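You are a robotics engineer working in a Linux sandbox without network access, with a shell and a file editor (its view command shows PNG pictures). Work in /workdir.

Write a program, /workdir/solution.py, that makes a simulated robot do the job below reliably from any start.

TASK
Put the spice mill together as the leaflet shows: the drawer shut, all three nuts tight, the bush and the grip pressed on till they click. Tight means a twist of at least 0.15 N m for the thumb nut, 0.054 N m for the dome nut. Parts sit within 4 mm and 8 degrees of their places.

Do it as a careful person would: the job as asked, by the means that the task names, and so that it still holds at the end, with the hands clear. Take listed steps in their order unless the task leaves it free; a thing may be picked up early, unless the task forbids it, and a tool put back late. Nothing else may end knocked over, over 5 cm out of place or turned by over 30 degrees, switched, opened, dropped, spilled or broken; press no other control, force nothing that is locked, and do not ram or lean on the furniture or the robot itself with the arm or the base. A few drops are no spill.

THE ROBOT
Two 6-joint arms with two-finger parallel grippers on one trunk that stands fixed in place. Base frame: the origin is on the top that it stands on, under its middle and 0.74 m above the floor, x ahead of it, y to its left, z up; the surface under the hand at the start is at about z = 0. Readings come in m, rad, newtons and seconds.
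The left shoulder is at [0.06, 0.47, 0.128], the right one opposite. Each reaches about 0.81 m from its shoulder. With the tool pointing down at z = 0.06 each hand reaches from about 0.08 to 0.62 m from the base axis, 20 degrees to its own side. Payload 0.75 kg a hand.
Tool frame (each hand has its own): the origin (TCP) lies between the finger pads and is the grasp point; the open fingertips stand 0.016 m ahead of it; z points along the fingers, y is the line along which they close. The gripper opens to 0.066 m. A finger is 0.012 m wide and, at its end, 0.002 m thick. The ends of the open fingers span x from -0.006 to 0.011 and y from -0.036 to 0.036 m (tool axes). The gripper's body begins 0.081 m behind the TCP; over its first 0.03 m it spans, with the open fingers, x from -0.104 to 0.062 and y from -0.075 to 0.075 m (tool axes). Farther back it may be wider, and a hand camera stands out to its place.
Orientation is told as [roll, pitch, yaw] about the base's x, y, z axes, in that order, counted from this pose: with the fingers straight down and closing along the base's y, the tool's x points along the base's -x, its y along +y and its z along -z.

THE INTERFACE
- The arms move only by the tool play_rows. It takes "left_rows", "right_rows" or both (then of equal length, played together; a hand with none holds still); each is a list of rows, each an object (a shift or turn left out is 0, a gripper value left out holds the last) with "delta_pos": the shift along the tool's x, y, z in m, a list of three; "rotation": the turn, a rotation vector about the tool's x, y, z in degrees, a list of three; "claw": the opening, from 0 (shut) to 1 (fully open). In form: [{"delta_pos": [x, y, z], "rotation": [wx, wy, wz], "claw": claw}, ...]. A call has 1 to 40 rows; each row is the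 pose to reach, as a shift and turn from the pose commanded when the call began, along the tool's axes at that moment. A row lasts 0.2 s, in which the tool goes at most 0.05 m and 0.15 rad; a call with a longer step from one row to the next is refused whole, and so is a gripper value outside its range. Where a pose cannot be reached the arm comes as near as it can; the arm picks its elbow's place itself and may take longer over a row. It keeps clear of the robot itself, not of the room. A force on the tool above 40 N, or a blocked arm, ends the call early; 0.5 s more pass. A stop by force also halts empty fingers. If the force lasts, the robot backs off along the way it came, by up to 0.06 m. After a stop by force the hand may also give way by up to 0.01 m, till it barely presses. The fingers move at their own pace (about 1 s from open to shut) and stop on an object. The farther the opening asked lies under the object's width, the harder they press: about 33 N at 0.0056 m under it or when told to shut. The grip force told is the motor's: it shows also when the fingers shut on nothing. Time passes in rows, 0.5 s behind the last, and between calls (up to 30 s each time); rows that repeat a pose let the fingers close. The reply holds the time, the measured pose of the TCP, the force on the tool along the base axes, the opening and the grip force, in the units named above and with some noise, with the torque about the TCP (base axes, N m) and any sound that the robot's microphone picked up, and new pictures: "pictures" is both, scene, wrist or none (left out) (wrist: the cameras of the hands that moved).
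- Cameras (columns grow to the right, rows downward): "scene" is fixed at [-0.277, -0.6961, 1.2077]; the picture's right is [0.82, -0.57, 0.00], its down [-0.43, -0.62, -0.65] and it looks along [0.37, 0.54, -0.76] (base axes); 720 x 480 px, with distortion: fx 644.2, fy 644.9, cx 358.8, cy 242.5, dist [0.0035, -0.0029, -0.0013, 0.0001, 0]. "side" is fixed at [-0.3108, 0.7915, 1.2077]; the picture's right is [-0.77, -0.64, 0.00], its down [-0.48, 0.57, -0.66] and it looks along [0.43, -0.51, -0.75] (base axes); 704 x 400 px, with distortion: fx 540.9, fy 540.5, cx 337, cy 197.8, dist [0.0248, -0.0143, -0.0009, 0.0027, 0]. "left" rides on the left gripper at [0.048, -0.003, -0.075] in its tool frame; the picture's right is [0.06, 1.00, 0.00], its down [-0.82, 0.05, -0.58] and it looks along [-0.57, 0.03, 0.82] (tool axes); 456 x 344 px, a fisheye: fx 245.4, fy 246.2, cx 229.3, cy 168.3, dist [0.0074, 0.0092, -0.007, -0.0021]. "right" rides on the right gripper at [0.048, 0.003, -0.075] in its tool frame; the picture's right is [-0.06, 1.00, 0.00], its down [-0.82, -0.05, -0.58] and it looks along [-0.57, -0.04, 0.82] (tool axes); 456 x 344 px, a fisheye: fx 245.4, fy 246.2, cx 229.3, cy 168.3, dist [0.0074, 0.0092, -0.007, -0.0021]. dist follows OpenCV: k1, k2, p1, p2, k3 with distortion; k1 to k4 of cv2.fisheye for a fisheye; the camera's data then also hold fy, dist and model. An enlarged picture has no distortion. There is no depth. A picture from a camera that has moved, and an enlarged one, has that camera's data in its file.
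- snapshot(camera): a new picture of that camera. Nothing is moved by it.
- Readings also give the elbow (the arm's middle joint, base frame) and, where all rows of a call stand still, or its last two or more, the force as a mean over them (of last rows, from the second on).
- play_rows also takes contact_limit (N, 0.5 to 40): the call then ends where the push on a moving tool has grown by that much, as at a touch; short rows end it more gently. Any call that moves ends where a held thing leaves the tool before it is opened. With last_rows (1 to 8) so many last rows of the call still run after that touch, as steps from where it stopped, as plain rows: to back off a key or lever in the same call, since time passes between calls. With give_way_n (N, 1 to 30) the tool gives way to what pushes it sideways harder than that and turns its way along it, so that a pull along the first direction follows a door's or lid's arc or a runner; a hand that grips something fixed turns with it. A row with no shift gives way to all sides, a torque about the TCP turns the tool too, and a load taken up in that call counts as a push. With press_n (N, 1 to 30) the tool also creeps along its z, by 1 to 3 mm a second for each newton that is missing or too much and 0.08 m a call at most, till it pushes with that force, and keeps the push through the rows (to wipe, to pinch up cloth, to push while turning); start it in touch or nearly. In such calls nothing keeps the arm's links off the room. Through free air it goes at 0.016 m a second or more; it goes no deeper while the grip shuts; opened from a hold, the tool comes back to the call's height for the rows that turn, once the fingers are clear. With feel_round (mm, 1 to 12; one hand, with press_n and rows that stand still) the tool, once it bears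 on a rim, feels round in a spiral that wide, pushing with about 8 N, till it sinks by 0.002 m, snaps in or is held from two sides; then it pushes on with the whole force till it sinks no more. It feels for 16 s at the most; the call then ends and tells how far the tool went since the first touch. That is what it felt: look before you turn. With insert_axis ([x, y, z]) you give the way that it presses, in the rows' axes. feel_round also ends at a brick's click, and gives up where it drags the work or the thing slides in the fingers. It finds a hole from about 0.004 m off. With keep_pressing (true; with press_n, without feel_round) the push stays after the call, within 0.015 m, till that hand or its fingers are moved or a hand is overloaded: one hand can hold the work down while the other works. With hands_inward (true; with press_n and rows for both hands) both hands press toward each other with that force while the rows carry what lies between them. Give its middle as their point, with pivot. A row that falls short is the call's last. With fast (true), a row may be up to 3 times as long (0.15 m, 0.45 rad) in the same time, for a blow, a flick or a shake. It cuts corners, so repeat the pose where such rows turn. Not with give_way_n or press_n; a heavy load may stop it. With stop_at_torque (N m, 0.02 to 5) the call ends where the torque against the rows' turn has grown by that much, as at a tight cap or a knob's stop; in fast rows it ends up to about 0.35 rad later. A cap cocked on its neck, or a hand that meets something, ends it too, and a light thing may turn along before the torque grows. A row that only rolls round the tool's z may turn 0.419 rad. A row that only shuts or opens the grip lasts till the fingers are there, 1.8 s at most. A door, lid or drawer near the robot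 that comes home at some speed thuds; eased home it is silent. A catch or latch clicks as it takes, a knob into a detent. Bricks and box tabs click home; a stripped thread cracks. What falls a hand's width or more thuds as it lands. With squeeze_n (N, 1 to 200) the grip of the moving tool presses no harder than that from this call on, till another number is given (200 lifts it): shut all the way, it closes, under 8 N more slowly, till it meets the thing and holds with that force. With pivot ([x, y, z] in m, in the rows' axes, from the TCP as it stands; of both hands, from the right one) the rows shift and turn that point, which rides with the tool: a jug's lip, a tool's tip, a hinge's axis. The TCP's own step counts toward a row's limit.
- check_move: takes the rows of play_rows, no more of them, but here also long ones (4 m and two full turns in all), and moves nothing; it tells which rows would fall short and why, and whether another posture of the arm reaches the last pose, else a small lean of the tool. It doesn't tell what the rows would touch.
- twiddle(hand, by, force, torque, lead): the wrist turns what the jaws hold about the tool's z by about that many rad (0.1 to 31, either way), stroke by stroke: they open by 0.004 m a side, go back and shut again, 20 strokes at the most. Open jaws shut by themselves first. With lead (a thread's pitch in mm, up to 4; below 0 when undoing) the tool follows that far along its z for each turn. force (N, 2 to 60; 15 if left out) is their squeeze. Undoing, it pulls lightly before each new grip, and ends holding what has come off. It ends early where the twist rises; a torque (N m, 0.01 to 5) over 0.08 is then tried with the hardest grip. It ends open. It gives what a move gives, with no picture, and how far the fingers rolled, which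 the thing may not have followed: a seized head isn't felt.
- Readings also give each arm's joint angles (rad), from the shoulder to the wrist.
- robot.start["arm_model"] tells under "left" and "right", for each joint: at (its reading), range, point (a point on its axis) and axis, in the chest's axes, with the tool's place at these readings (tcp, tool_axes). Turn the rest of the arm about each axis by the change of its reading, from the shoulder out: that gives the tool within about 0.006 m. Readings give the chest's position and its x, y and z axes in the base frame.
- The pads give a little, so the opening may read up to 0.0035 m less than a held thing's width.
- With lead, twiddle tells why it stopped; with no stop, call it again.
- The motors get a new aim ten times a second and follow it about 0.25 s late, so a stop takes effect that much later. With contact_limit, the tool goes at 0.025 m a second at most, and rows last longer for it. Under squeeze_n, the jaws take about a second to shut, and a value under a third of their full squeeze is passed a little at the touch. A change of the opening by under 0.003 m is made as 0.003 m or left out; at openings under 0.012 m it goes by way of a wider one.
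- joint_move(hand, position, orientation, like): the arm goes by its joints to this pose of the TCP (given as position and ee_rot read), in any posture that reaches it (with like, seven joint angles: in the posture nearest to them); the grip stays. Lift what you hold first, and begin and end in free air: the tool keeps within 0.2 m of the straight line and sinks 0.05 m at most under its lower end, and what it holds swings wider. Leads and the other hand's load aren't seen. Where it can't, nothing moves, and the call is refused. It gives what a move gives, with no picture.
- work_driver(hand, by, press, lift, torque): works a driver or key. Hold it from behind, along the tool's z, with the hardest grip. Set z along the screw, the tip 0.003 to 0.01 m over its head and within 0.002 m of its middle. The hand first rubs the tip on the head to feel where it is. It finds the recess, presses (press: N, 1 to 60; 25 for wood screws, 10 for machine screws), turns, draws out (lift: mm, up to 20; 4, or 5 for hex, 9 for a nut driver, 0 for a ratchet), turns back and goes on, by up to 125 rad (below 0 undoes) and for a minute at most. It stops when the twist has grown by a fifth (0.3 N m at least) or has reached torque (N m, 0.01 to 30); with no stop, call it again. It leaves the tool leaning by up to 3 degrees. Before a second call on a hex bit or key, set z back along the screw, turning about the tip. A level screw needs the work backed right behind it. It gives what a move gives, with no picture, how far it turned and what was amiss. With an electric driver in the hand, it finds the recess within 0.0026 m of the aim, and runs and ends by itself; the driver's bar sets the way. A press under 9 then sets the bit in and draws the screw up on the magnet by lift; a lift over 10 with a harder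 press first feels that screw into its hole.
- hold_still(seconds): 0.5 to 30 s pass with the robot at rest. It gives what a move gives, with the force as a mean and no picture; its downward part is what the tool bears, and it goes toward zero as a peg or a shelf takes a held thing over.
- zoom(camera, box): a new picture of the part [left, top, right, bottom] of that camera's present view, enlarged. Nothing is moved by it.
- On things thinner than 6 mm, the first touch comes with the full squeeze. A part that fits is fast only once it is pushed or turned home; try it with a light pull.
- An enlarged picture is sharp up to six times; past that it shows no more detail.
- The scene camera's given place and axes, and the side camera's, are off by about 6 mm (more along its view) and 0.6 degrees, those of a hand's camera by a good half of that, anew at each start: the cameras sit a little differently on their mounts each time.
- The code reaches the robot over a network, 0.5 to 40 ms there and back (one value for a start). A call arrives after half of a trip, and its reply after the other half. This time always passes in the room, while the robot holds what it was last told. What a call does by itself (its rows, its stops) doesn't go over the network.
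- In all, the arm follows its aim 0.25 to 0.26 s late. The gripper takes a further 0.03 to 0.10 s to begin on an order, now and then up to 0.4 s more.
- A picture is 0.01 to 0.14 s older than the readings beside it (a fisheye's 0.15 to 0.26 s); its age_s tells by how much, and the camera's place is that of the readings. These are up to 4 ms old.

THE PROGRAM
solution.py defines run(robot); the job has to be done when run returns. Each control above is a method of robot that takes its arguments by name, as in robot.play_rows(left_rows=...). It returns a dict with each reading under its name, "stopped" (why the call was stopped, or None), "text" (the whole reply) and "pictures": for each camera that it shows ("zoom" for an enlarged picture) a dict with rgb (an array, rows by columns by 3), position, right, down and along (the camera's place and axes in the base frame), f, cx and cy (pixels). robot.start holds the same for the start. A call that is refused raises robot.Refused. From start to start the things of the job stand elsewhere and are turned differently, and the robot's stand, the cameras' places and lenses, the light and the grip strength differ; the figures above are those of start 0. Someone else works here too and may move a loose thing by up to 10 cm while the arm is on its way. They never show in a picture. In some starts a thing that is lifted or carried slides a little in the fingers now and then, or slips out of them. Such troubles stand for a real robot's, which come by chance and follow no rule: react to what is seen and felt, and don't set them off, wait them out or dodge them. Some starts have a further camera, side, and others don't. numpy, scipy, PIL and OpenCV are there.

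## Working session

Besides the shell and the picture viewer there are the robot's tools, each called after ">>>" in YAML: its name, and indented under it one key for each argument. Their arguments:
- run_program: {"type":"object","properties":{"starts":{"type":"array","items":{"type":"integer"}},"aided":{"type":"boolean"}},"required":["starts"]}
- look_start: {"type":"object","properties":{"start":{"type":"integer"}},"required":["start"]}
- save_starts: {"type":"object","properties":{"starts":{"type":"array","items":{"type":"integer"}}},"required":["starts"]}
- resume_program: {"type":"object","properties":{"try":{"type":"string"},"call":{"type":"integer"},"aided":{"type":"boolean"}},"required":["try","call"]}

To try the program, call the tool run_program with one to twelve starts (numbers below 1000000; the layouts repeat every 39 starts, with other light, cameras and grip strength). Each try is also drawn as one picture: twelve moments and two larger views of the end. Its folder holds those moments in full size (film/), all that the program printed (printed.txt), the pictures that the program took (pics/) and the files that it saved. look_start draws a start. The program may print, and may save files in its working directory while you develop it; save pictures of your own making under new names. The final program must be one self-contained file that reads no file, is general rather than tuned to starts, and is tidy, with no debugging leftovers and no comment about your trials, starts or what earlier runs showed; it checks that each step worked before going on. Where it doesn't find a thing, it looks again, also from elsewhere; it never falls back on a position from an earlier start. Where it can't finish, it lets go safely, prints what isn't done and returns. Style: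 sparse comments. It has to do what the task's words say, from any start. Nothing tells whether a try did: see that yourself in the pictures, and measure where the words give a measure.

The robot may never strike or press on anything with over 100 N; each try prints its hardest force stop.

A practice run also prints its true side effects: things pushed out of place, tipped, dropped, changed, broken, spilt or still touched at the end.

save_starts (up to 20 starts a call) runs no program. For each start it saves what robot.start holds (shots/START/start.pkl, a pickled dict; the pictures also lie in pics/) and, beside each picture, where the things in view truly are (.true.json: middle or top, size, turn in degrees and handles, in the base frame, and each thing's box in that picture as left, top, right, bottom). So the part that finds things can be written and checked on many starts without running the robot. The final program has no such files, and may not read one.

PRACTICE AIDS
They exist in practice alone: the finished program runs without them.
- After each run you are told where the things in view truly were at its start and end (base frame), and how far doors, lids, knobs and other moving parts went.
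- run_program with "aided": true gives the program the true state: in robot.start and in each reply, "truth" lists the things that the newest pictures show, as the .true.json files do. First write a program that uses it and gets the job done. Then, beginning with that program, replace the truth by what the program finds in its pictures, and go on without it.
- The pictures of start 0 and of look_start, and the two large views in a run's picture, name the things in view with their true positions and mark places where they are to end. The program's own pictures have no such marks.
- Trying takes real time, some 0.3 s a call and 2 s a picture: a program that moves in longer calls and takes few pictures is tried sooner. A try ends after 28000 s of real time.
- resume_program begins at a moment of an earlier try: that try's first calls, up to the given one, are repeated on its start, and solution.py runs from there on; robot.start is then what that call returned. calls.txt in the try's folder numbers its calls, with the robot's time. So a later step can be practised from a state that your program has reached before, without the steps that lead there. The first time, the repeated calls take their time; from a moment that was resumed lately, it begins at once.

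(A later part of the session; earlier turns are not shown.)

```bash
cd /workdir && cat src/job.py
```

```text
# ---------------------------------------------------------------- handling

RISE = 0.055
Way = collections.namedtuple('Way', 'cost arm grasp start goal')
LANE = Block((-180, -60), (-35, 35), (0, 60))
SEARCH = [0.001 * math.sqrt(k) * rz(2.4 * k)[:, 0] for k in range(6)]


def strain(q):
    return (0.6 * abs(q[3]) + 3 * max(0, abs(q[5]) - 2.2) + 8 * max(0, 0.7 + BEND - q[2])
            + 5 * max(0, 0.6 - q[4]) + 8 * max(0, q[4] - 2.05))


class Seat:
    """Where a part goes: its equivalent poses, the way out of them, and how far out (mm) it is free of the mill."""

    def __init__(self, poses, free, out=EZ):
        self.poses, self.free, self.out = poses, free * MM, out

    def stations(self, T):
        """The seat, the tightest place on the way out, and a place to look from."""
        at = lambda d: shift(*self.out * d) @ T
        return [T, at(self.free / 2 if self.out is EZ else self.free), shift(z=0.025) @ at(self.free + 0.003)]


class Hands(Finder):
    spare = 0.012

    def spread(self, grasp):
        return min(OPEN, grasp.width + self.spare)

    def cost(self, arm, poses, opening, blocks, close=()):
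        """How awkward it is to pass through these tool poses; the close blocks may be all but touched."""
        qs = [arm.solve(T) for T in poses]
        if any(q is None or q[2] < BEND + 0.3 for q in qs):
            return math.inf
        hand, gap = hand_balls(opening), 0.008
        for q in qs:
            gap = leeway(arm, q, hand, blocks, gap)
            if gap < 0.002 or clearance(arm_balls(arm, q, hand), [TABLE, *close], 0.001) < 0.0004:
                return math.inf
        failures = sum(norm((S - poses[0])[:3, 3]) < 0.012 and norm(S[:3, :3] - poses[0][:3, :3]) < 0.3 for S in self.shunned)
        return max(map(strain, qs)) + 0.2 * (8 - gap / MM)**2 + 2 * failures

    def ways_in(self, kind, T):
        back = shift(z=-0.022) if kind is HOPPER else np.eye(4)
        return [T, T @ back, shift(z=RISE / 2) @ T @ back, shift(z=RISE) @ T @ back]

    def pick_cost(self, arm, part, T, grasp, blocks):
        """The best of the part's equivalent poses to take it in by this grasp."""
        kind, G, best = part.kind, grasp.T, (math.inf, None)
        by_wall = grasp.width < 0.006
        own = [] if by_wall else [b.placed(T) for b in kind.blocks]
        if kind.round and not kind.stands(T):
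            level = T @ pose(rz(math.atan2(T[2, 1], T[2, 0])))
            starts = [(abs(a) / 10, level @ t @ pose(rz(a * DEG))) for t in turns(2) for a in (0, -15, 15)]
        else:
            starts = [(0, T @ t) for t in turns(24 if kind.round else 2 if kind is BRIDGE else 1)]
        for extra, S in starts:
            if (S @ G)[2, 2] < -0.4 and extra < best[0]:
                best = min(best, (extra + self.cost(arm, self.ways_in(kind, S @ G), self.spread(grasp), blocks, own), S), key=first)
        return best

    def seat_cost(self, arm, part, seat, G, skip):
        stack = [p for p in self.parts if p.fitted]
        blocks = [b for b in self.obstacles([part, *stack, *skip]) if b not in FRAME_BLOCKS]
        if any(clearance(as_balls(apply(S, part.kind.points)), blocks) < 0.004 for S in seat.stations(seat.poses[0])):
            return math.inf, None
        blocks, close = blocks + POST_BLOCKS, BODY_BLOCKS + [b for p in stack for b in p.blocks()]
        costs = [(self.cost(arm, [S @ G for S in seat.stations(T)], part.kind.width + 0.008, blocks, close), T) for T in seat.poses]
        return min(costs, key=first)

    def endings(self, part, seat, skip=()):
        """The ways to put the part in its seat; with no seat, all ways to carry it."""
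        if seat is None:
            return [Way(grasp.cost, arm, grasp, None, None) for arm in self.arms for grasp in part.kind.holds]
        ways = [Way(grasp.cost + cost, arm, grasp, None, goal) for arm in self.arms for grasp in part.kind.grasps
                for cost, goal in [self.seat_cost(arm, part, seat, grasp.T, skip)]]
        return sorted((w for w in ways if w.cost < math.inf), key=first)

    def ways(self, part, T, endings, skip=()):
        """Those of the endings that can begin with taking the part at T, the best first."""
        blocks = self.obstacles([part, *skip])
        ways = [w._replace(cost=w.cost + cost, start=start) for w in endings
                for cost, start in [self.pick_cost(w.arm, part, T, w.grasp, blocks)]]
        return sorted((w for w in ways if w.cost < math.inf), key=first)

    def spots(self, part, rest, arms, keep_free):
        """Poses for the part to rest so on free table, the handiest first."""
        kind = part.kind
        P = self.cells[HANDY & self.clean]
        blocks = self.obstacles([part]) + keep_free + ([] if kind is DRAWER else [LANE])
        room = np.min([b.distance(P + [0, 0, z]) for b in blocks for z in (0, 0.07)], 0) - kind.radius
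        reach = [np.linalg.norm(P[:, :2] - apply(arm.base, SHOULDER[arm.side])[:2], axis=1) for arm in arms]
        cost = np.max(np.abs(np.array(reach) - 0.35), 0)**2 * 10 + 8 * np.maximum(0, 0.06 - room)
        cost += 0.3 * np.linalg.norm(P - part.middle, axis=1)
        yaws = np.arange(1 if kind.stands(rest) else 8) * math.pi / 4
        return (kind.on_table(rest, P[i], yaw) for i in np.argsort(cost) if room[i] > 0.015 for yaw in yaws)

    def relay(self, part, rest, endings, keep_free=()):
        """A way to lay the part down so that one of the endings can begin."""
        carries = [w for w in self.endings(part, None) if abs(tilt(w.grasp.T) + tilt(rest) - 180) < 66]
        firsts, found = self.ways(part, part.T, carries), []
        blocks = self.obstacles([part])
        for giver, taker in itertools.product(self.arms, self.arms):
            gives, takes = [w for w in firsts if w.arm is giver][:4], [w for w in endings if w.arm is taker][:4]
            enough = len(found) + 4
            for spot in itertools.islice(self.spots(part, rest, (giver, taker), list(keep_free)), 200 if gives and takes else 0):
                later = self.ways(part, spot, takes)
                found += sorted((w._replace(cost=w.cost + cost + later[0].cost, goal=goal) for w in gives if later
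                                 for cost, goal in [self.pick_cost(giver, part, spot, w.grasp, blocks)] if cost < math.inf), key=first)[:1]
                if len(found) >= enough:
                    break
        return min(found, key=first, default=None)

    def plan(self, part, seat):
        """What to move next for the part to reach its seat, and how; in a tight place the fingers open less."""
        for self.spare in (0.012, 0.007):
            move = self.next_move(part, seat)
            if move:
                return move
        raise Trouble('no way to take the %s to its place' % part.kind.name)

    def next_move(self, part, seat):
        endings = self.endings(part, seat)
        ways = self.ways(part, part.T, endings)
        if ways and ways[0].cost < 6:
            return part, ways[0], True
        relay = self.relay(part, part.kind.rests[0], endings)
        if ways and (relay is None or relay.cost + 3 > ways[0].cost):
            return part, ways[0], True
        carry = self.endings(part, None)
        if relay is None and abs(tilt(part.T) - tilt(part.kind.rests[0])) > 30 and len(part.kind.rests) > 1:
            relay = self.relay(part, part.kind.rests[1], [w for w in carry if 120 < tilt(w.grasp.T) < 150])
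        if relay:
            return part, relay, False
        spot = part.middle if endings else seat.stations(seat.poses[0])[1][:3, 3]
        near = sorted((p for p in self.parts if p is not part and not p.fitted and p.kind.holds), key=lambda p: norm(p.middle - spot))[:5]
        choice = lambda skip: len(self.ways(part, part.T, carry, skip) if endings else self.endings(part, seat, skip))
        now = choice(())
        for skip in itertools.chain(*(itertools.combinations(near, n) for n in range(1, 6))):
            if choice(skip) > now:
                for other in skip:
                    way = self.relay(other, other.kind.rests[0], self.endings(other, None), [Block(60, None, (0, 50), spot[:2] / MM)])
                    if way:
                        return other, way, False
        return None

    def pinch(self, arm, part, grasp):
        """Comes down on the part and shuts the fingers; tells whether they hold it."""
        kind, T = part.kind, part.T @ grasp.T
        self.tried = T = shift(z=max(0, 0.0006 - apply(T, hand_balls(grasp.width)[:, :3])[:, 2].min())) @ T
        hop = -0.012 * T[:3, 2] if kind is HOPPER else HOP
        near = T @ shift(z=-0.022) if kind is HOPPER else shift(z=min(0.03, apply(part.T, kind.points)[:, 2].max() + 0.003)) @ T
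        arm.claw(self.spread(grasp))
        if (arm.go(arm.line(near)) and arm.settle(near, PAD, np.array([1.5, 1.5, 3]), 1.5, hop)
                and arm.nudge(arm.error(T, PAD)[0] * 0.9, speed=0.5) and arm.settle(T, PAD, 0.7, 0.8, hop)):
            arm.claw(0, squeeze_n=200)
        if arm.opening < 0.0008 or abs(arm.opening - grasp.width + 0.001) > 0.003:
            arm.claw(self.spread(grasp))
            arm.go(arm.line(near), speed=0.5)
            self.rise(arm, RISE)
            return False
        arm.held, arm.grasp, arm.planned, arm.carrying = part, inv(part.T) @ arm.T, grasp, arm.opening
        arm.grasp = arm.grasp @ shift(y=(inv(arm.grasp) @ grasp.T)[1, 3])
        return True

    def take(self, arm, part, grasp, start):
        """Lifts the part, provided that it still lies as it did."""
        kind, above = part.kind, self.ways_in(part.kind, start @ grasp.T)[-1]
        self.park(self.other(arm))
        part.T = start
        self.travel(arm, arm.solve(above), claw=OPEN if self.cost(arm, [above], OPEN, self.obstacles()) < math.inf else self.spread(grasp))
        if not self.sight(arm, part):
            self.shunned.append(start @ grasp.T)
            self.lose(part, part.middle)
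            return False
        part.T = part.T @ min(turns(360 if kind.round else 2 if kind is BRIDGE else 1), key=lambda t: -np.trace(inv(start) @ part.T @ t))
        if norm((part.middle - apply(start, kind.middle)) / [7, 7, 2.5]) > MM or norm(offset(start, part.T)[3:]) > 10 * DEG:
            return False
        if not self.pinch(arm, part, grasp):
            raise Trouble('the fingers missed the %s' % kind.name)
        if part.aloft:
            arm.go(arm.line(shift(*0.025 * part.T[:3, 2]) @ arm.T), speed=0.3)
        self.rise(arm, RISE)
        return True

    def lose(self, part, near):
        self.parts, self.lost_near = [p for p in self.parts if p is not part], near
        self.strayed.add(part.kind)

    def check_hold(self, arm):
        """Measures how the part sits in the fingers."""
        part, kind = arm.held, arm.held.kind
        view, others = arm.zoom(apply(self.place(part), kind.points), 0.008), self.bodies(arm, arm.T[:3, 3], part)
        before, axes, pads = inv(arm.grasp @ arm.mount), inv(arm.grasp)[:3, :3], inv(arm.mount) @ shift(*PAD - 0.004 * EZ)

        def best(poses, mm, deg):
            if len(poses) > 5:
                poses = sorted(poses, key=lambda T: -coarse(view, kind.shape, T, others, 3)[1])[:3]
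            return max((fit(view, kind.shape, T, others, mm, deg, axes)[::2] for T in poses), key=lambda f: f[1])

        def slid(T, xs, zs, rolls, pitches):
            moves = itertools.product(xs, [0], zs, rolls, pitches, [0])
            return [moved(pads, np.array(d) * np.repeat([MM, DEG], 3)) @ inv(pads) @ T for d in moves]

        if kind is HOPPER:
            mm, deg = (2, 2, 2), (6, 6, 6)
            T, score = best(slid(before, [0], [0], (-8, -4, 0, 4, 8), (-8, -4, 0, 4, 8)), mm, deg)
        else:
            mm, deg = (1.5, 0.5, 1.5), (1, 4, 1)
            T, score = best([before @ pose(rz(a * DEG)) for a in ((0, -3, 3, -7, 7) if kind is CRANK else (0,))], (1, 0.5, 0.4), (1, 3, 1))
        U, other = best(slid(T, (-3, 0, 3), (0, 2, 4, 7), [0], range(-18, 19, 6)), mm, deg)
        say('  hold?', score, other, six(offset(pads, U @ inv(T) @ pads)))
        if other > 1.12 * score + 0.01:
            T, score = U, other
        if score < 0.2:
            view = arm.zoom([apply(arm.T, PAD)], 1.5 * kind.radius)
            U, other = best(slid(before, (-4, 0, 4), (0, 4, 8), [0], range(-90, 91, 5)), mm, deg)
            say('  hold??', score, other, six(offset(pads, U @ inv(before) @ pads)))
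            if other > 1.3 * score + 0.02:
                T, score = U, other
        if score > 0.14:
            arm.grasp = inv(arm.mount @ T @ pose(rz(-offset(before, T)[5] * kind.round)))
        elif self.failures < 3:
            raise Trouble('the %s does not show where it should be held' % kind.name)

    def hover(self, arm, seat, goal):
        """Takes the held part to where the camera sees past it to its seat."""
        T, blocks = seat.stations(goal)[-1] @ arm.grasp, self.blocks(arm)
        ahead = unit((T @ arm.mount)[:3, 2] * [1, 1, 0]) * (seat.out is EZ)
        mouth = goal[:3, 3] + seat.out * seat.free + [0.007 * rz(a)[:, 0] - z * EZ for a in range(6) for z in (0, 0.015)]
        bodies, places = [arm.hand(), (arm.held.kind.shape, inv(arm.grasp @ arm.mount))], []
        for on, aside in itertools.product((0.02, 0.01, 0), (0, 0.025, -0.025)):
            U = shift(*ahead * on + np.cross(EZ, ahead) * aside) @ T
            X = apply(inv(U @ arm.mount), mouth)
            hidden = np.mean(first_hit(bodies, 0 * X, X) < 1)
            if arm.solve(U) is not None:
                places.append((hidden + 4 * abs(aside) - 4 * on + 2 * (self.cost(arm, [U], arm.opening, blocks) == math.inf), arm.solve(U)))
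        self.tried = goal @ arm.grasp
        self.travel(arm, min(places, key=first, default=(0, None))[1])
        self.check_hold(arm)
        slid = norm(offset(arm.planned.T, arm.grasp) / np.repeat([MM, DEG], 3)) > 4
        chosen = Seat([goal], seat.free / MM, seat.out)
        if slid and self.failures < 4 and self.seat_cost(arm, arm.held, chosen, arm.grasp, ())[0] == math.inf:
            raise Trouble('the %s has slid in the fingers' % arm.held.kind.name)

    def depth(self, arm, goal, out):
        return (self.place(arm.held)[:3, 3] - goal[:3, 3]) @ out

    def feed(self, arm, goal, out, end=0.0, push=4.0, step=0.008):
        """Moves the held part along its way until it is at the end or pushes with so many newtons; tells how far it is short."""
        now, ahead, idle = self.depth(arm, goal, out), 0.0, arm.force @ out
        while now > end + 0.0005 and ahead < 0.002 * push + 0.004:
            size = min(now - end + 0.001, step, 0.003 if ahead > 0.002 else step)
            aside = goal[:3, 3] + out * now - self.place(arm.held)[:3, 3]
            if not arm.nudge(aside * max(0, 0.6 - 0.0006 / norm(aside)) - out * size, speed=0.25):
                break
            before, now = now, self.depth(arm, goal, out)
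            slow = before - now < 0.6 * size
            ahead = size - (before - now) + ahead * slow
            if slow and arm.force @ out - idle > push:
                break
        return now - end

    def rub(self, arm, radius, yaw):
        """Circles and rocks the held part on what it rests on, so that it finds its way in."""
        phases = np.linspace(0, math.pi, 37)[1:-1]
        moves = [(radius * MM * math.sin(a)**0.5 * rz(10 * a)[:, 0], yaw * DEG * math.sin(2 * a) * EZ) for a in phases]
        arm.sway([*moves, (np.zeros(3), np.zeros(3))], inv(arm.grasp)[:3, 3])

    def enter(self, arm, mouth, depth, mm=0.4, deg=1.0, yaw=0):
        """Gets the held part so deep (mm) past the pose where it first can touch."""
        for k, aside in enumerate(SEARCH):
            T = shift(*aside) @ mouth
            if k:
                arm.nudge(0.014 * EZ, speed=0.4)
                self.check_hold(arm)
            if not self.poise(arm, shift(z=0.003) @ T, mm, deg):
                break
            for again in (True, False):
                if self.feed(arm, T, EZ, -depth * MM) < min(0.002, depth * MM / 2):
                    return
                if again:
                    self.rub(arm, 2.5, yaw * min(k + 1, 3))
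        raise Trouble('the %s does not go in' % arm.held.kind.name)

    def home(self, arm, goal, beyond, slack=3.5):
        """Lowers the held part into its seat, at most so far (mm) beyond it or short of it."""
        for _ in range(3):
            if self.feed(arm, goal, EZ, -beyond * MM) < (beyond + slack) * MM and norm((self.place(arm.held) - goal)[:2, 3]) < 0.0065:
                return
            self.rub(arm, 1.5, 0)
        raise Trouble('the %s does not go home' % arm.held.kind.name)

    def sight_fitted(self, arm, part, play):
        """Corrects a fitted part's place, which is known to within play (mm) sideways."""
        view, others = arm.zoom([part.middle], 0.025 + play * MM), self.bodies(arm, part.middle, part)
        T = arm.camera @ fit(view, part.kind.shape, inv(arm.camera) @ part.T, others, (play, play, 1), (1, 1, 1), np.eye(3), play)[0]
        say('  top', (apply(T, part.kind.middle) - part.middle) * 1000)
        part.T = shift(*(apply(T, part.kind.middle) - part.middle)[:2]) @ part.T

    def press(self, part, opening, play, most):
        """Presses the part down with the fingertips until something clicks, with so many newtons at most."""
        top = lambda: apply(part.T, (0, 0, part.kind.points[:, 2].max()))
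        blocks, ways = self.obstacles([p for p in self.parts if p.fitted]), []
        close = [b for p in self.parts if p.fitted and p is not part for b in p.blocks()]
        for arm, swing, lean, roll in itertools.product(self.arms, (0, -30, 30, -60, 60), np.arange(0, 25, 3) * DEG, (0, math.pi)):
            corner = PAD + [0.005 * math.cos(roll) * (lean > 0), 0, 0]
            T = pose(attitude(arm.heading(top()) + swing * DEG, lean, roll), top()) @ shift(*-corner)
            ways.append((self.cost(arm, [T, shift(z=0.05) @ T], opening, blocks, close) + lean * 10 + abs(swing) / 100, arm, T, corner))
        cost, arm, T, corner = min(ways, key=first)
        if cost == math.inf:
            raise Trouble('no way to press the %s' % part.kind.name)
        self.park(self.other(arm))
        self.travel(arm, arm.solve(shift(z=0.05) @ T), claw=0.03)
        self.sight_fitted(arm, part, play)
        T, snaps = shift(*top() - apply(T, corner)) @ T, self.heard('snap')
        arm.claw(opening)
        arm.go(arm.line(shift(z=0.003) @ T), speed=0.5)
        if arm.settle(shift(z=0.003) @ T, corner, np.array([0.8, 0.8, 1.5]), 0.8):
            arm.nudge(-0.006 * EZ, speed=0.25)
            for newtons in range(10, most + 1, 5):
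                going = self.heard('snap') == snaps and arm.push(-newtons * EZ, corner)
                say('  press', newtons, arm.force, (apply(arm.T, corner) - top()) * 1000)
                if not going:
                    break
        arm.relax()
        self.rise(arm, 0.06)

    def poise(self, arm, T, mm, deg, nose=(0, 0, 0)):
        """Brings the held part down to T; tells whether nothing was in the way."""
        return (arm.go(arm.line(shift(z=0.008) @ T @ arm.grasp), speed=0.5) and arm.go(arm.line(T @ arm.grasp), speed=0.3)
                and arm.settle(T @ arm.grasp, apply(inv(arm.grasp), nose), np.array([mm, mm, mm + 0.8]), deg))

    def lay(self, arm, goal, slack):
        """Lays the held part down, unless it is stopped more than slack (mm) over the table."""
        part = arm.held
        self.travel(arm, arm.solve(shift(z=RISE) @ goal @ arm.grasp))
        self.poise(arm, shift(z=0.004) @ goal, 2, 2)
        if self.feed(arm, goal, EZ, -0.001, 2) > slack * MM:
            self.clean &= np.linalg.norm(self.cells - goal[:3, 3], axis=1) > 0.12
            raise Trouble('something is in the way of the %s' % part.kind.name)
        self.release(arm)
        part.T = shift(*(part.T - goal)[:2, 3]) @ goal

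    def put_down(self, arm, slack):
        part, blocks = arm.held, self.obstacles([arm.held])
        choices = (arm.planned._replace(T=arm.grasp), 5), (arm.planned, 5), (arm.planned, math.inf)
        for rest, (grasp, limit) in itertools.product(part.kind.rests, choices):
            for spot in itertools.islice(self.spots(part, rest, [arm], []), 200):
                cost, goal = self.pick_cost(arm, part, spot, grasp, blocks)
                if cost < limit:
                    arm.grasp = grasp.T
                    return self.lay(arm, goal, slack)
        raise Trouble('no place to put the %s down' % part.kind.name)

    def free_hand(self, arm, slack):
        """Takes the hand off the mill, and lays down what it carries."""
        arm.relax()
        if not arm.carrying or arm.held.fitted:
            arm.claw(arm.opening + 0.01)
            if arm.held and not arm.held.fitted:
                self.lose(arm.held, arm.T[:3, 3])
            arm.held = None
        self.rise(arm, max(0.27 - arm.T[2, 3], 0.01) if norm(arm.T[:2, 3]) < 0.1 else max(0.08 - arm.T[2, 3], 0.01))
        if arm.held:
            self.put_down(arm, slack)

    def free_hands(self):
        for arm in self.arms:
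            for slack in (12, 100, 100, 100):
                with contextlib.suppress(Trouble, arm.robot.Refused):
                    self.free_hand(arm, slack)
                if not arm.held:
                    break
            else:
                raise Unfinished('the %s cannot be laid down' % arm.held.kind.name)

    def release(self, arm, leave=0.06):
        part = arm.held
        part.T = self.place(part)
        arm.relax()
        arm.claw(arm.planned.width + 0.008)
        arm.held = None
        if part.kind is HOPPER:
            arm.go(arm.line(arm.T @ shift(z=-0.022)), speed=0.5)
        self.rise(arm, leave)

    def rise(self, arm, height):
        """Goes straight up, drawing the hand in where the arm's reach ends."""
        inward = -rz(arm.heading(arm.T[:3, 3]))[:, 0]
        for back in np.arange(5) * 0.15:
            T = shift(*(EZ + back * inward) * height) @ arm.T
            q = arm.approach(T)
            if q is not None and q[2] > BEND + 0.2:
                break
        arm.go(arm.line(T, 0.6), speed=0.6, rest=1)
```

```bash
cd /workdir; ls runs/045_start153; cat runs/045_start153/printed.txt | tail -20
```

```text
calls.txt
ck_1.pkl
ck_10.pkl
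ck_11.pkl
ck_12.pkl
ck_13.pkl
ck_14.pkl
ck_15.pkl
ck_16.pkl
ck_17.pkl
ck_18.pkl
ck_19.pkl
ck_2.pkl
ck_3.pkl
ck_4.pkl
ck_5.pkl
ck_6.pkl
ck_7.pkl
ck_8.pkl
ck_9.pkl
ck_end.pkl
film
film.png
fits.pkl
log.pkl
pics
printed.txt
solution.py
trace.txt
```

```bash
cd /workdir && cat src/parts.py src/main.py; ls shots | head; cat shots/0/pics/*scene*.true.json 2>/dev/null | head -c 3000
```

```text
# ---------------------------------------------------------------- the parts

POSTS = (62, -62)
LENGTH = 0.137
ACROSS = (85, -85, 95, -95, 110, -110, 125, -125, 140, -140)
FRAME = [box((-58, 58), (-79, 79), (76, 88)), tube(23.1, 28, 88, 94.5)]
FRAME += [Lathe([(0, 88), (6.85, 88), (6.85, 132.3), (2.7, 132.3), (2.7, 150.4), (1.7, 151.4), (0, 151.4)], (0, y, 0), soft=(4, 5))
          for y in POSTS]
FRAME += [box((-49.7, 46), (s * 30.9, s * 57.2), (12, 76)) for s in (1, -1)]
FRAME += [Lathe([(0, 12), (4, 12), (4, 14.4), (0, 14.4)], (x, y, 0), soft=(2,)) for x in (48.5, -54.2) for y in (72, -72)]
PLINTH = [box((-67, 61), (-84, 84), (0, 12))]
BODY_BLOCKS = [Block((-67, 61), (-84, 84), (0, 14)), Block((-51, 47), (-58, 58), (0, 88)), Block((-58, 58), (-79, 79), (76, 88)),
               Block(28, None, (88, 94.5))]
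POST_BLOCKS = [Block(r, None, (88, z), (0, y)) for y in POSTS for r, z in ((7, 132.3), (3, 151.4))]
FRAME_BLOCKS = BODY_BLOCKS + POST_BLOCKS


def turns(n):
    return [pose(rz(2 * math.pi * i / n)) for i in range(n)]


def pinch(point, R, depth):
    """The tool's pose that has the point (mm) so deep between the fingertips."""
    return pose(R, np.array(point) * MM - R @ (PAD - depth * MM * EZ))


def astride(point, floor, best, azimuth=0, leans=(0, 5, 10, 15, 20, 25, 30, 40)):
    """Grasps from above with the fingertips just over the floor, each with a cost."""
    return [(pinch(point, attitude(azimuth * DEG, lean * DEG), (point[2] - floor - 5.2 * abs(math.sin(lean * DEG))) / math.cos(lean * DEG)),
             abs(lean - best) / 10) for lean in leans]


def coaxial(height, floor):
    """Grasps of a nut in which the wrist's axis runs through its middle."""
    return [(G @ shift(PAD[0]), 4 * cost) for G, cost in astride((0, 0, height), floor, 0, leans=(0, 3, 5, 7, 9, 12))]


def crosswise(heights, depths, best, leans=(-70, -60, -50, -40, -30, 40, 50, 60, 70, 80)):
    """Grasps of a part that lies on its side; the leans are those of the tool once the part is upright."""
    return [(pinch((0, 0, z), attitude(0, lean * DEG), depth), abs((lean if best < 90 else abs(lean)) - best) / 15 + i / 2 + j / 2)
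            for lean in leans for i, z in enumerate(heights) for j, depth in enumerate(depths)]


def tipping(height, middle):
    """Slanting grasps with which a part that has fallen over is turned on."""
    rows = (8.3, (-35, -40, -45, 45, 50, 55)), (middle, (70, -70, 90, -90, 110, -110)), (height - 8.3, (135, 140, 145, -125, -130, -135))
    return [(pinch((0, 0, z), attitude(0, lean * DEG), 5), 4) for z, leans in rows for lean in leans]


def lying(angle, middle, height):
    return shift(z=height * MM) @ pose(ry(angle * DEG)) @ shift(z=-middle * MM)


def resting(profile, angle):
    a = angle * DEG
    return lying(angle, 0, max(r * math.sin(a) - z * math.cos(a) for r, z in profile))


def both_ways(point, floor, leans=(0, 10, 20, 30, 40)):
    return [(G, cost + 2) for azimuth in (0, 180) for G, cost in astride(point, floor, 10, azimuth, leans)]


Grasp = collections.namedtuple('Grasp', 'T cost width')


class Kind:
    """A sort of part. Its grasps suit its seat; those in also, listed by width, serve only to move it on the table.
    It is laid out in the first of its rests and can fall into the others."""

    def __init__(self, name, shape, blocks, width, grasps, also=(), rests=(np.eye(4),), round=True):
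        self.name, self.shape, self.blocks, self.width, self.rests, self.round = name, shape, blocks, width * MM, rests, round
        self.grasps = [Grasp(G, cost, self.width) for G, cost in grasps]
        self.holds = self.grasps + [Grasp(G, cost, w * MM) for w, more in dict(also).items() for G, cost in more]
        self.points = np.vstack([b.points() for b in blocks])
        self.middle = (self.points.min(0) + self.points.max(0)) / 2
        self.radius = np.linalg.norm(self.points - self.middle, axis=1).max()

    def stands(self, T):
        """Whether the part looks the same from all sides in this pose."""
        return self.round and abs(T[2, 2]) > 0.97

    def odds(self, T):
        """The weight of a fit in this pose. Upturned, a thumb nut or bush shows more edges, but faint ones."""
        return 1 if abs(tilt(T) - tilt(self.rests[0])) < 30 else 1.35 if self in (THUMB_NUT, BUSH) and tilt(T) > 150 else 0.85

    def on_table(self, rest, p, yaw):
        return pose(rz(yaw), (p[0], p[1], 0)) @ shift(*-apply(rest, self.middle)[:2]) @ rest


def turned(name, profile, width, grasps, soft=(), rest=np.eye(4), falls=(), **more):
    r, z = np.max(profile, 0)
    more.setdefault('blocks', [Block(r, None, (0, z))])
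    return Kind(name, [Lathe(profile, soft=soft)], width=width, grasps=grasps, rests=[rest] + [resting(profile, a) for a in falls], **more)


DRAWER = Kind(
    'drawer',
    [box((-7.3, 0), (-31.7, 31.7), (0.3, 41.7)), box((82, 86), (-25.7, 25.7), (0, 34)), box((0, 84), (-25.7, 25.7), (0, 3)),
     Lathe([(0, 0), (5.1, 0), (5.1, 8.4), (10.5, 11.4), (10.5, 19.6), (9, 21.1), (0, 21.1)], (-7.3, 0, 22.2), ry(-90 * DEG), soft=(4, 5))]
    + [Hull([(x, s * y, z) for x, y in ((0, 29.6), (77, 29.6), (86, 26.9), (86, 25.7), (0, 25.7)) for z in (0, 36.2)]) for s in (1, -1)],
    [Block((-8, 0), (-32, 32), (0, 42)), Block((0, 86), (-29.6, 29.6), (0, 36.2)), Block((-28.5, -8), (-10.5, 10.5), (12, 33))],
    20, astride((-23, 0, 22.2), 10, 10, leans=range(0, 41, 5)) + astride((-25.5, 0, 22.2), 15, 10, leans=(-5, -10)), round=False,
    also={3.9: both_ways((35, 27.6, 32), 25) + both_ways((35, -27.6, 32), 25)})
SPINDLE = turned(
    'spindle', [(0, 0), (2.2, 0), (3.5, 1.8), (3.5, 21), (14.8, 21), (6.9, 43.1), (4.95, 43.1), (4.95, 115), (4.2, 115), (4.2, 127),
                (3.1, 127), (3.1, 136), (2.1, 137), (0, 137)], 9.6, crosswise((65, 75, 90, 105), (7, 5, 3), -50), soft=(2, 7, 8, 11),
    blocks=[Block(3.5, None, (0, 21)), Block(14.8, None, (21, 28)), Block(11, None, (28, 43)), Block(5, None, (43, 137))],
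    rest=lying(96, 68.5, 10.6), also={9.6: crosswise((60, 80, 100), (4,), 90, ACROSS)})
RING = turned('ring', [(16.9, 0), (23, 0), (23, 18.8), (16.9, 18.8)], 45, astride((0, 0, 14.5), 8.5, 25),
              falls=[90], also={45: tipping(18.8, 9.4)})
HOPPER = turned(
    'hopper', [(23.9, 0), (26.2, 0), (26.2, 14.1), (39.3, 35.2), (36.65, 35.2), (23.9, 14)], 2.5,
    [(pinch((-34.1, 0, 29), attitude(0, 32 * DEG, s * 90 * DEG) @ ry(a * DEG), 8), abs(a) / 20) for s in (1, -1) for a in (0, -20, 20)],
    blocks=[Block(26.2, None, (0, 15)), Block(33, None, (15, 26)), Block(39.3, None, (26, 35.3))],
    falls=[69.6, 180], also={52.4: tipping(15, 7)})
BRIDGE = Kind(
    'bridge',
    [tube(7.76, 13.9, 0, 10.8)] + [tube(3.74, 11, 0, 8.9, (x, 0, 0)) for x in POSTS]
    + [box((s * 12, s * 53.6), (-7.5, 7.5), (0, 8.85)) for s in (1, -1)],
    [Block((-62, 62), (-7.5, 7.5), (0, 9)), Block(13.9, None, (0, 11))] + [Block(11, None, (0, 9), (x, 0)) for x in POSTS],
    15, astride((-26, 0, 6), 1.5, 20) + [(G, cost + 3) for G, cost in astride((30, 0, 6), 1.5, 0, leans=(0, -10))], round=False)
THUMB_NUT = turned('thumb nut', [(4.3, 0), (8.7, 0), (8.7, 4.8), (13.4, 4.8), (13.4, 14), (3.4, 14), (3.4, 1)], 26.5, coaxial(9.5, 4.5),
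                   soft=(6,), falls=[90, 180], also={26.5: astride((0, 0, 9.5), 4, 15, leans=(15, 25, 40)) + tipping(14, 9.5)})
BUSH = turned('bush', [(5.3, 0), (7.5, 0), (7.5, 7.7), (12.55, 7.7), (12.55, 16.6), (5.3, 16.6)], 24.5, astride((0, 0, 13), 8.5, 10),
              falls=[90, 57, 180], also={24.5: tipping(16.6, 12)})
SPACER = turned('spacer', [(5.6, 0), (10, 0), (10, 11), (6.6, 11), (5.6, 9.8)], 19.5, astride((0, 0, 7), 1.5, 10),
                falls=[90], also={19.5: tipping(11, 5.5)})
COLLAR = turned('collar', [(5.65, 0), (20, 0), (20, 8.6), (6.65, 8.6), (5.65, 7.4)], 39, astride((0, 0, 5.5), 1.5, 10),
                falls=[90], also={39: tipping(8.6, 4.3)})
CRANK = Kind(
    'crank',
    [Lathe([(0, 0), (11.95, 0), (11.95, 11.3), (0, 11.3)]), box((-3.8, 3.8), (-3.8, 3.8), (11.2, 11.32)),
     box((10, 73), (-5.6, 5.6), (0, 7.95)),
     Lathe([(0, 0), (9.95, 0), (9.95, 8), (3, 8), (3, 23), (2, 24), (0, 24)], (80.3, 0, 0), soft=(4,))],
    [Block(12, None, (0, 11.3)), Block((0, 80), (-5.6, 5.6), (0, 8)),
     Block(10, None, (0, 8), (80.3, 0)), Block(3, None, (0, 24), (80.3, 0))],
    23, astride((0, 0, 7), 2.5, 10, leans=(-20, -10, 0, 5, 10, 15, 20, 30)), round=False, also={11.2: both_ways((38, 0, 5), 1.5)})
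DOME_NUT = turned('dome nut', [(0, 0), (10.8, 0), (10.8, 12), (9, 12), (9, 14.2), (6.6, 17.5), (0, 19)], 21.5, coaxial(7.5, 2),
                  soft=(4, 5), falls=[90, 121], also={21.5: astride((0, 0, 7.5), 2, 15, leans=(15, 25, 40)) + tipping(14, 6)})
GRIP = turned('grip', [(2.8, 0), (11, 0), (12.3, 13.3), (14.2, 26.2), (11.3, 33.4), (0, 33.4), (0, 15), (2.8, 15)], 27.6,
              crosswise((24,), (7, 4), -50), soft=(2, 3), rest=lying(84.5, 17, 11.8), falls=[0, 180],
              also={27.6: crosswise((24,), (6,), 90, ACROSS), 24.3: [(G, cost + 2) for G, cost in crosswise((10,), (6,), 90, ACROSS)]})
WOOD = Kind('spindle block', [box((-35, 35), (-35, 35), (0, 22))], [Block((-35, 35), (-35, 35), (0, 22))], 70, [], round=False)
KINDS = [DRAWER, SPINDLE, RING, HOPPER, BRIDGE, THUMB_NUT, BUSH, SPACER, COLLAR, CRANK, DOME_NUT, GRIP, WOOD]


class Part:
    def __init__(self, kind, T):
        self.kind, self.T = kind, T
        self.fitted, self.turned = False, 0.0

    @property
    def middle(self):
        return apply(self.T, self.kind.middle)

    @property
    def aloft(self):
        return self.middle[2] > 0.06

    def blocks(self):
        return [b.placed(self.T) for b in self.kind.blocks]


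def run(robot):
    job = Job(robot)
    for done, name in enumerate(Job.STEPS):
        try:
            job.attempt(getattr(job, name))
        except Unfinished as reason:
            print('Stopped: %s. Not done: %s.' % (reason, ', '.join(Job.STEPS[done:]).replace('_', ' ')))
                job.free_hands()
                job.withdraw()
            return
    print('The spice mill is together.')
0
1
10
11
12
13
14
15
16
17
{"time_s": 0.0, "things": [{"name": "mill drawer", "centre": [0.104, 0.1, 0.021], "size": [0.064, 0.114, 0.042], "yaw": -91.0, "tilt": 0, "foot_top_z": [0.0, 0.042], "box": [274, 273, 325, 318]}, {"name": "grinding spindle", "centre": [0.306, 0.481, 0.01], "size": [0.03, 0.03, 0.137], "yaw": 40.0, "tilt": 96, "foot_top_z": [-0.015, 0.035], "box": [264, 162, 312, 178]}, {"name": "grinding ring", "centre": [0.201, -0.002, 0.01], "size": [0.046, 0.044, 0.019], "yaw": -79.0, "tilt": 0, "foot_top_z": [0.0, 0.019], "box": [348, 299, 369, 320]}, {"name": "brass hopper", "centre": [0.101, 0.286, 0.018], "size": [0.079, 0.079, 0.035], "yaw": -2.0, "tilt": 0, "foot_top_z": [0.0, 0.035], "box": [240, 230, 273, 260]}, {"name": "mill bridge", "centre": [0.378, 0.332, 0.006], "size": [0.146, 0.027, 0.011], "yaw": 153.0, "tilt": 0, "foot_top_z": [0.0, 0.011], "box": [313, 187, 369, 200]}, {"name": "spacer", "centre": [0.274, -0.114, 0.006], "size": [0.02, 0.019, 0.011], "yaw": -139.0, "tilt": 0, "foot_top_z": [0.0, 0.011], "box": [409, 324, 419, 334]}, {"name": "notched collar", "centre": [0.211, -0.126, 0.005], "size": [0.04, 0.038, 0.009], "yaw": 119.0, "tilt": 0, "foot_top_z": [0.0, 0.009], "box": [386, 338, 403, 356]}, {"name": "mill crank", "centre": [0.392, -0.149, 0.012], "size": [0.102, 0.024, 0.024], "yaw": 67.0, "tilt": 0, "foot_top_z": [0.0, 0.024],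 "box": [455, 295, 476, 334]}, {"name": "thumb nut", "centre": [0.44, -0.027, 0.007], "size": [0.027, 0.026, 0.014], "yaw": 46.0, "tilt": 0, "foot_top_z": [0.0, 0.014], "box": [442, 263, 452, 274]}, {"name": "thumb nut", "centre": [0.44, -0.36, 0.007], "size": [0.027, 0.026, 0.014], "yaw": -18.0, "tilt": 0, "foot_top_z": [0.0, 0.014], "box": [542, 364, 556, 377]}, {"name": "nylon bush", "centre": [0.197, -0.062, 0.009], "size": [0.025, 0.024, 0.017], "yaw": 127.0, "tilt": 0, "foot_top_z": [0.0, 0.017], "box": [366, 322, 377, 334]}, {"name": "dome nut", "centre": [0.237, -0.208, 0.01], "size": [0.022, 0.021, 0.019], "yaw": -45.0, "tilt": 0, "foot_top_z": [0.0, 0.019], "box": [422, 362, 433, 373]}, {"name": "crank grip", "centre": [0.329, -0.413, 0.013], "size": [0.028, 0.028, 0.034], "yaw": -1.0, "tilt": 85, "foot_top_z": [-0.002, 0.029], "box": [519, 408, 539, 425]}, {"name": "spindle block", "centre": [0.445, 0.2, 0.011], "size": [0.07, 0.07, 0.022], "yaw": -90.0, "tilt": 0, "foot_top_z": [0.0, 0.022], "box": [373, 194, 410, 228]}, {"name": "split peas jar", "centre": [0.715, 0.65, 0.09], "size": [0.096, 0.096, 0.18], "yaw": -85.0, "tilt": 0, "foot_top_z": [0.0, 0.18], "box": [358, 31, 391, 100]}]}
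```

```bash
cd /workdir && for d in runs/045_start* runs/042_start*; do echo "$d: $(grep -B1 'tight after' $d/trace.txt | grep -E 'roll|tight' | awk '{if ($2=="roll") printf "[%s M%s ", $4, $6; else printf "T%s] ", $4}')"; done; awk '$1>=505 && $1<=560' runs/045_start124/trace.txt | cut -c1-230
```

```text
runs/045_start117: [0.09 M0.00 T5.19] [0.13 M0.03 T5.25] [0.22 M0.08 T6.09] 
runs/045_start118: [0.23 M0.05 T5.23] [0.15 M-0.04 T5.37] [0.28 M-0.05 T6.01] 
runs/045_start121: [0.04 M-0.02 T5.15] [0.10 M0.02 T5.16] [0.45 M0.03 T6.06] 
runs/045_start124: [0.11 M0.01 T5.34] [0.24 M0.02 T5.30] [0.64 M0.04 T5.83] 
runs/045_start126: [0.30 M-0.01 T5.23] [0.06 M0.05 T5.24] [0.32 M0.01 T5.95] 
runs/045_start127: [0.45 M-0.02 T5.21] [0.18 M0.02 T5.98] [0.63 M0.03 T5.63] 
runs/045_start131: [0.06 M0.01 T5.23] [0.08 M0.04 T5.22] [0.09 M0.00 T5.46] 
runs/045_start151: [0.06 M0.05 T5.35] [0.40 M0.05 T5.73] [0.61 M-0.01 T5.63] 
runs/045_start152: [0.08 M0.01 T5.15] [0.14 M0.01 T5.19] [0.56 M0.01 T5.51] 
runs/045_start153: [0.16 M-0.03 T5.20] [0.36 M0.06 T5.26] [0.56 M-0.01 T6.61] 
runs/045_start162: [0.09 M-0.03 T5.26] [0.16 M0.01 T5.33] [0.30 M0.09 T6.01] 
runs/045_start183: [0.13 M0.02 T5.27] [0.30 M-0.03 T5.23] [0.14 M0.03 T5.85] 
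runs/042_start119: [0.08 M0.04 T5.25] [0.16 M0.03 T5.17] [0.31 M0.05 T5.42] 
runs/042_start120: [0.07 M0.04 T5.18] [0.14 M-0.04 T5.25] [0.15 M0.05 T6.16] 
runs/042_start122: [0.28 M0.02 T5.21] [0.08 M0.05 T5.25] [0.31 M0.00 T5.53] 
runs/042_start123: [0.09 M0.04 T5.15] [0.12 M0.00 T5.34] 
runs/042_start125: [0.39 M0.02 T5.27] [0.07 M0.03 T5.25] [0.13 M0.02 T5.46] 
runs/042_start128: [0.09 M-0.01 T5.27] [0.14 M0.00 T5.26] [0.39 M0.06 T4.86] [0.82 M0.04 T5.03] [0.32 M0.04 T5.13] 
runs/042_start129: [0.13 M0.01 T5.18] [0.21 M0.03 T5.19] [0.66 M0.06 T5.94] 
runs/042_start130: [0.07 M0.03 T5.24] [0.55 M0.01 T5.40] [0.41 M0.03 T6.08] 
runs/042_start136: [0.06 M0.03 T5.17] [0.28 M0.01 T5.22] [0.36 M0.00 T5.34] 
runs/042_start137: [0.06 M0.05 T5.23] [0.02 M0.14 T5.23] [0.59 M0.05 T5.62] 
runs/042_start139: [0.04 M0.03 T5.23] [0.08 M0.01 T5.25] [0.64 M0.00 T5.93] 
runs/042_start144: 
505   roll True 2.50 M 0.02 F [1.1 2.1 2.2] tip [  0.1   61.54 148.43] 25.20
505   caught 5.31
509   settle True 2 [1.26 1.18 2.32] -> [ 0.13 -0.09  0.33 -1.17  0.18 -0.13]
510   roll True 2.50 M 0.00 F [-1.2 -3.2 -0.5] tip [  0.1   62.11 147.97] 25.40
514   settle True 3 [-1.22  0.32  1.27] -> [-0.78  0.39 -0.44 -0.89  0.1  -0.03]
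515   roll True 2.49 M 0.04 F [0.8 0.4 0.6] tip [  0.16  62.31 148.22] 25.40
517   roll True 2.49 M 0.01 F [-1.3 -2.7 -0.6] tip [  0.34  61.77 147.82] 25.40
519   roll True 2.49 M 0.05 F [ 1.2  0.  -0.2] tip [  0.06  62.22 146.85] 25.40
521   settle True 1 [ 0.61 -0.34 -2.76] -> [ 0.41 -0.75 -0.57 -0.76 -0.11 -0.22]
522   roll True 2.49 M 0.03 F [1.5 0.5 0.7] tip [  0.22  61.99 144.15] 25.40
526   settle True 3 [ 0.26 -0.35 -2.64] -> [ 0.39 -0.12  1.48 -0.59 -0.1  -0.54]
527   roll True 2.49 M 0.06 F [ 1.6  2.1 -0.2] tip [  0.23  61.92 141.25] 25.40
528 STOP play_rows stopped in row 10 (right hand): the force on the tool passed its limit at 54 N (the readings are from after the stop); the commanded pose is now the measured one
532   settle True 3 [21.69  7.9   2.11] -> [ 0.2   0.46 -0.15 -0.08 -0.41 -0.18]
533   roll True 2.49 M 0.06 F [1.  1.7 0.8] tip [  0.09  62.86 143.15] 26.50
536   settle True 2 [0.77 1.11 2.55] -> [-0.69  0.2  -1.14 -0.17 -0.37 -0.05]
537 STOP play_rows stopped in row 9 (right hand): the torque grew by the amount asked; the commanded pose is now the measured one
538   roll False -1.38 M -0.02 F [-0.1  0.8 -2. ] tip [  2.14  60.03 141.32] 25.40
544   settle True 5 [-2.78  2.77  2.16] -> [ 0.04 -0.1   0.65  0.22 -0.15  0.31]
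545 STOP play_rows stopped in row 5 (right hand): the torque grew by the amount asked; the commanded pose is now the measured one
546   roll False 0.11 M 0.01 F [ 0.2  0.5 -1.7] tip [  0.78  62.5  143.38] 25.50
546   tight after 5.34 stopped in row 5 (right hand): the torque grew by the amount asked; the commanded pose is now the measured one
551   TRUE thumb nut [ -0.  62. 147.] 168.00 0 [0.14, 0.154] 
551 == 9 thumb_nut t 810.90
551   plan thumb nut 1.4s right final 0.00 [  83.11 -202.79] [  0. -62.] lean [0, 0]
555   sight thumb nut 0.41 0.42 [0.08 0.02 0.04] 0.01
557   settle True 0 [ 1.05  0.86 -0.96] -> [ 1.05  0.86 -0.96  0.03 -0.01  0.  ]
559   settle True 1 [-0.28 -0.01 -1.41] -> [ 0.01  0.21 -0.41  0.04  0.01  0.1 ]
```

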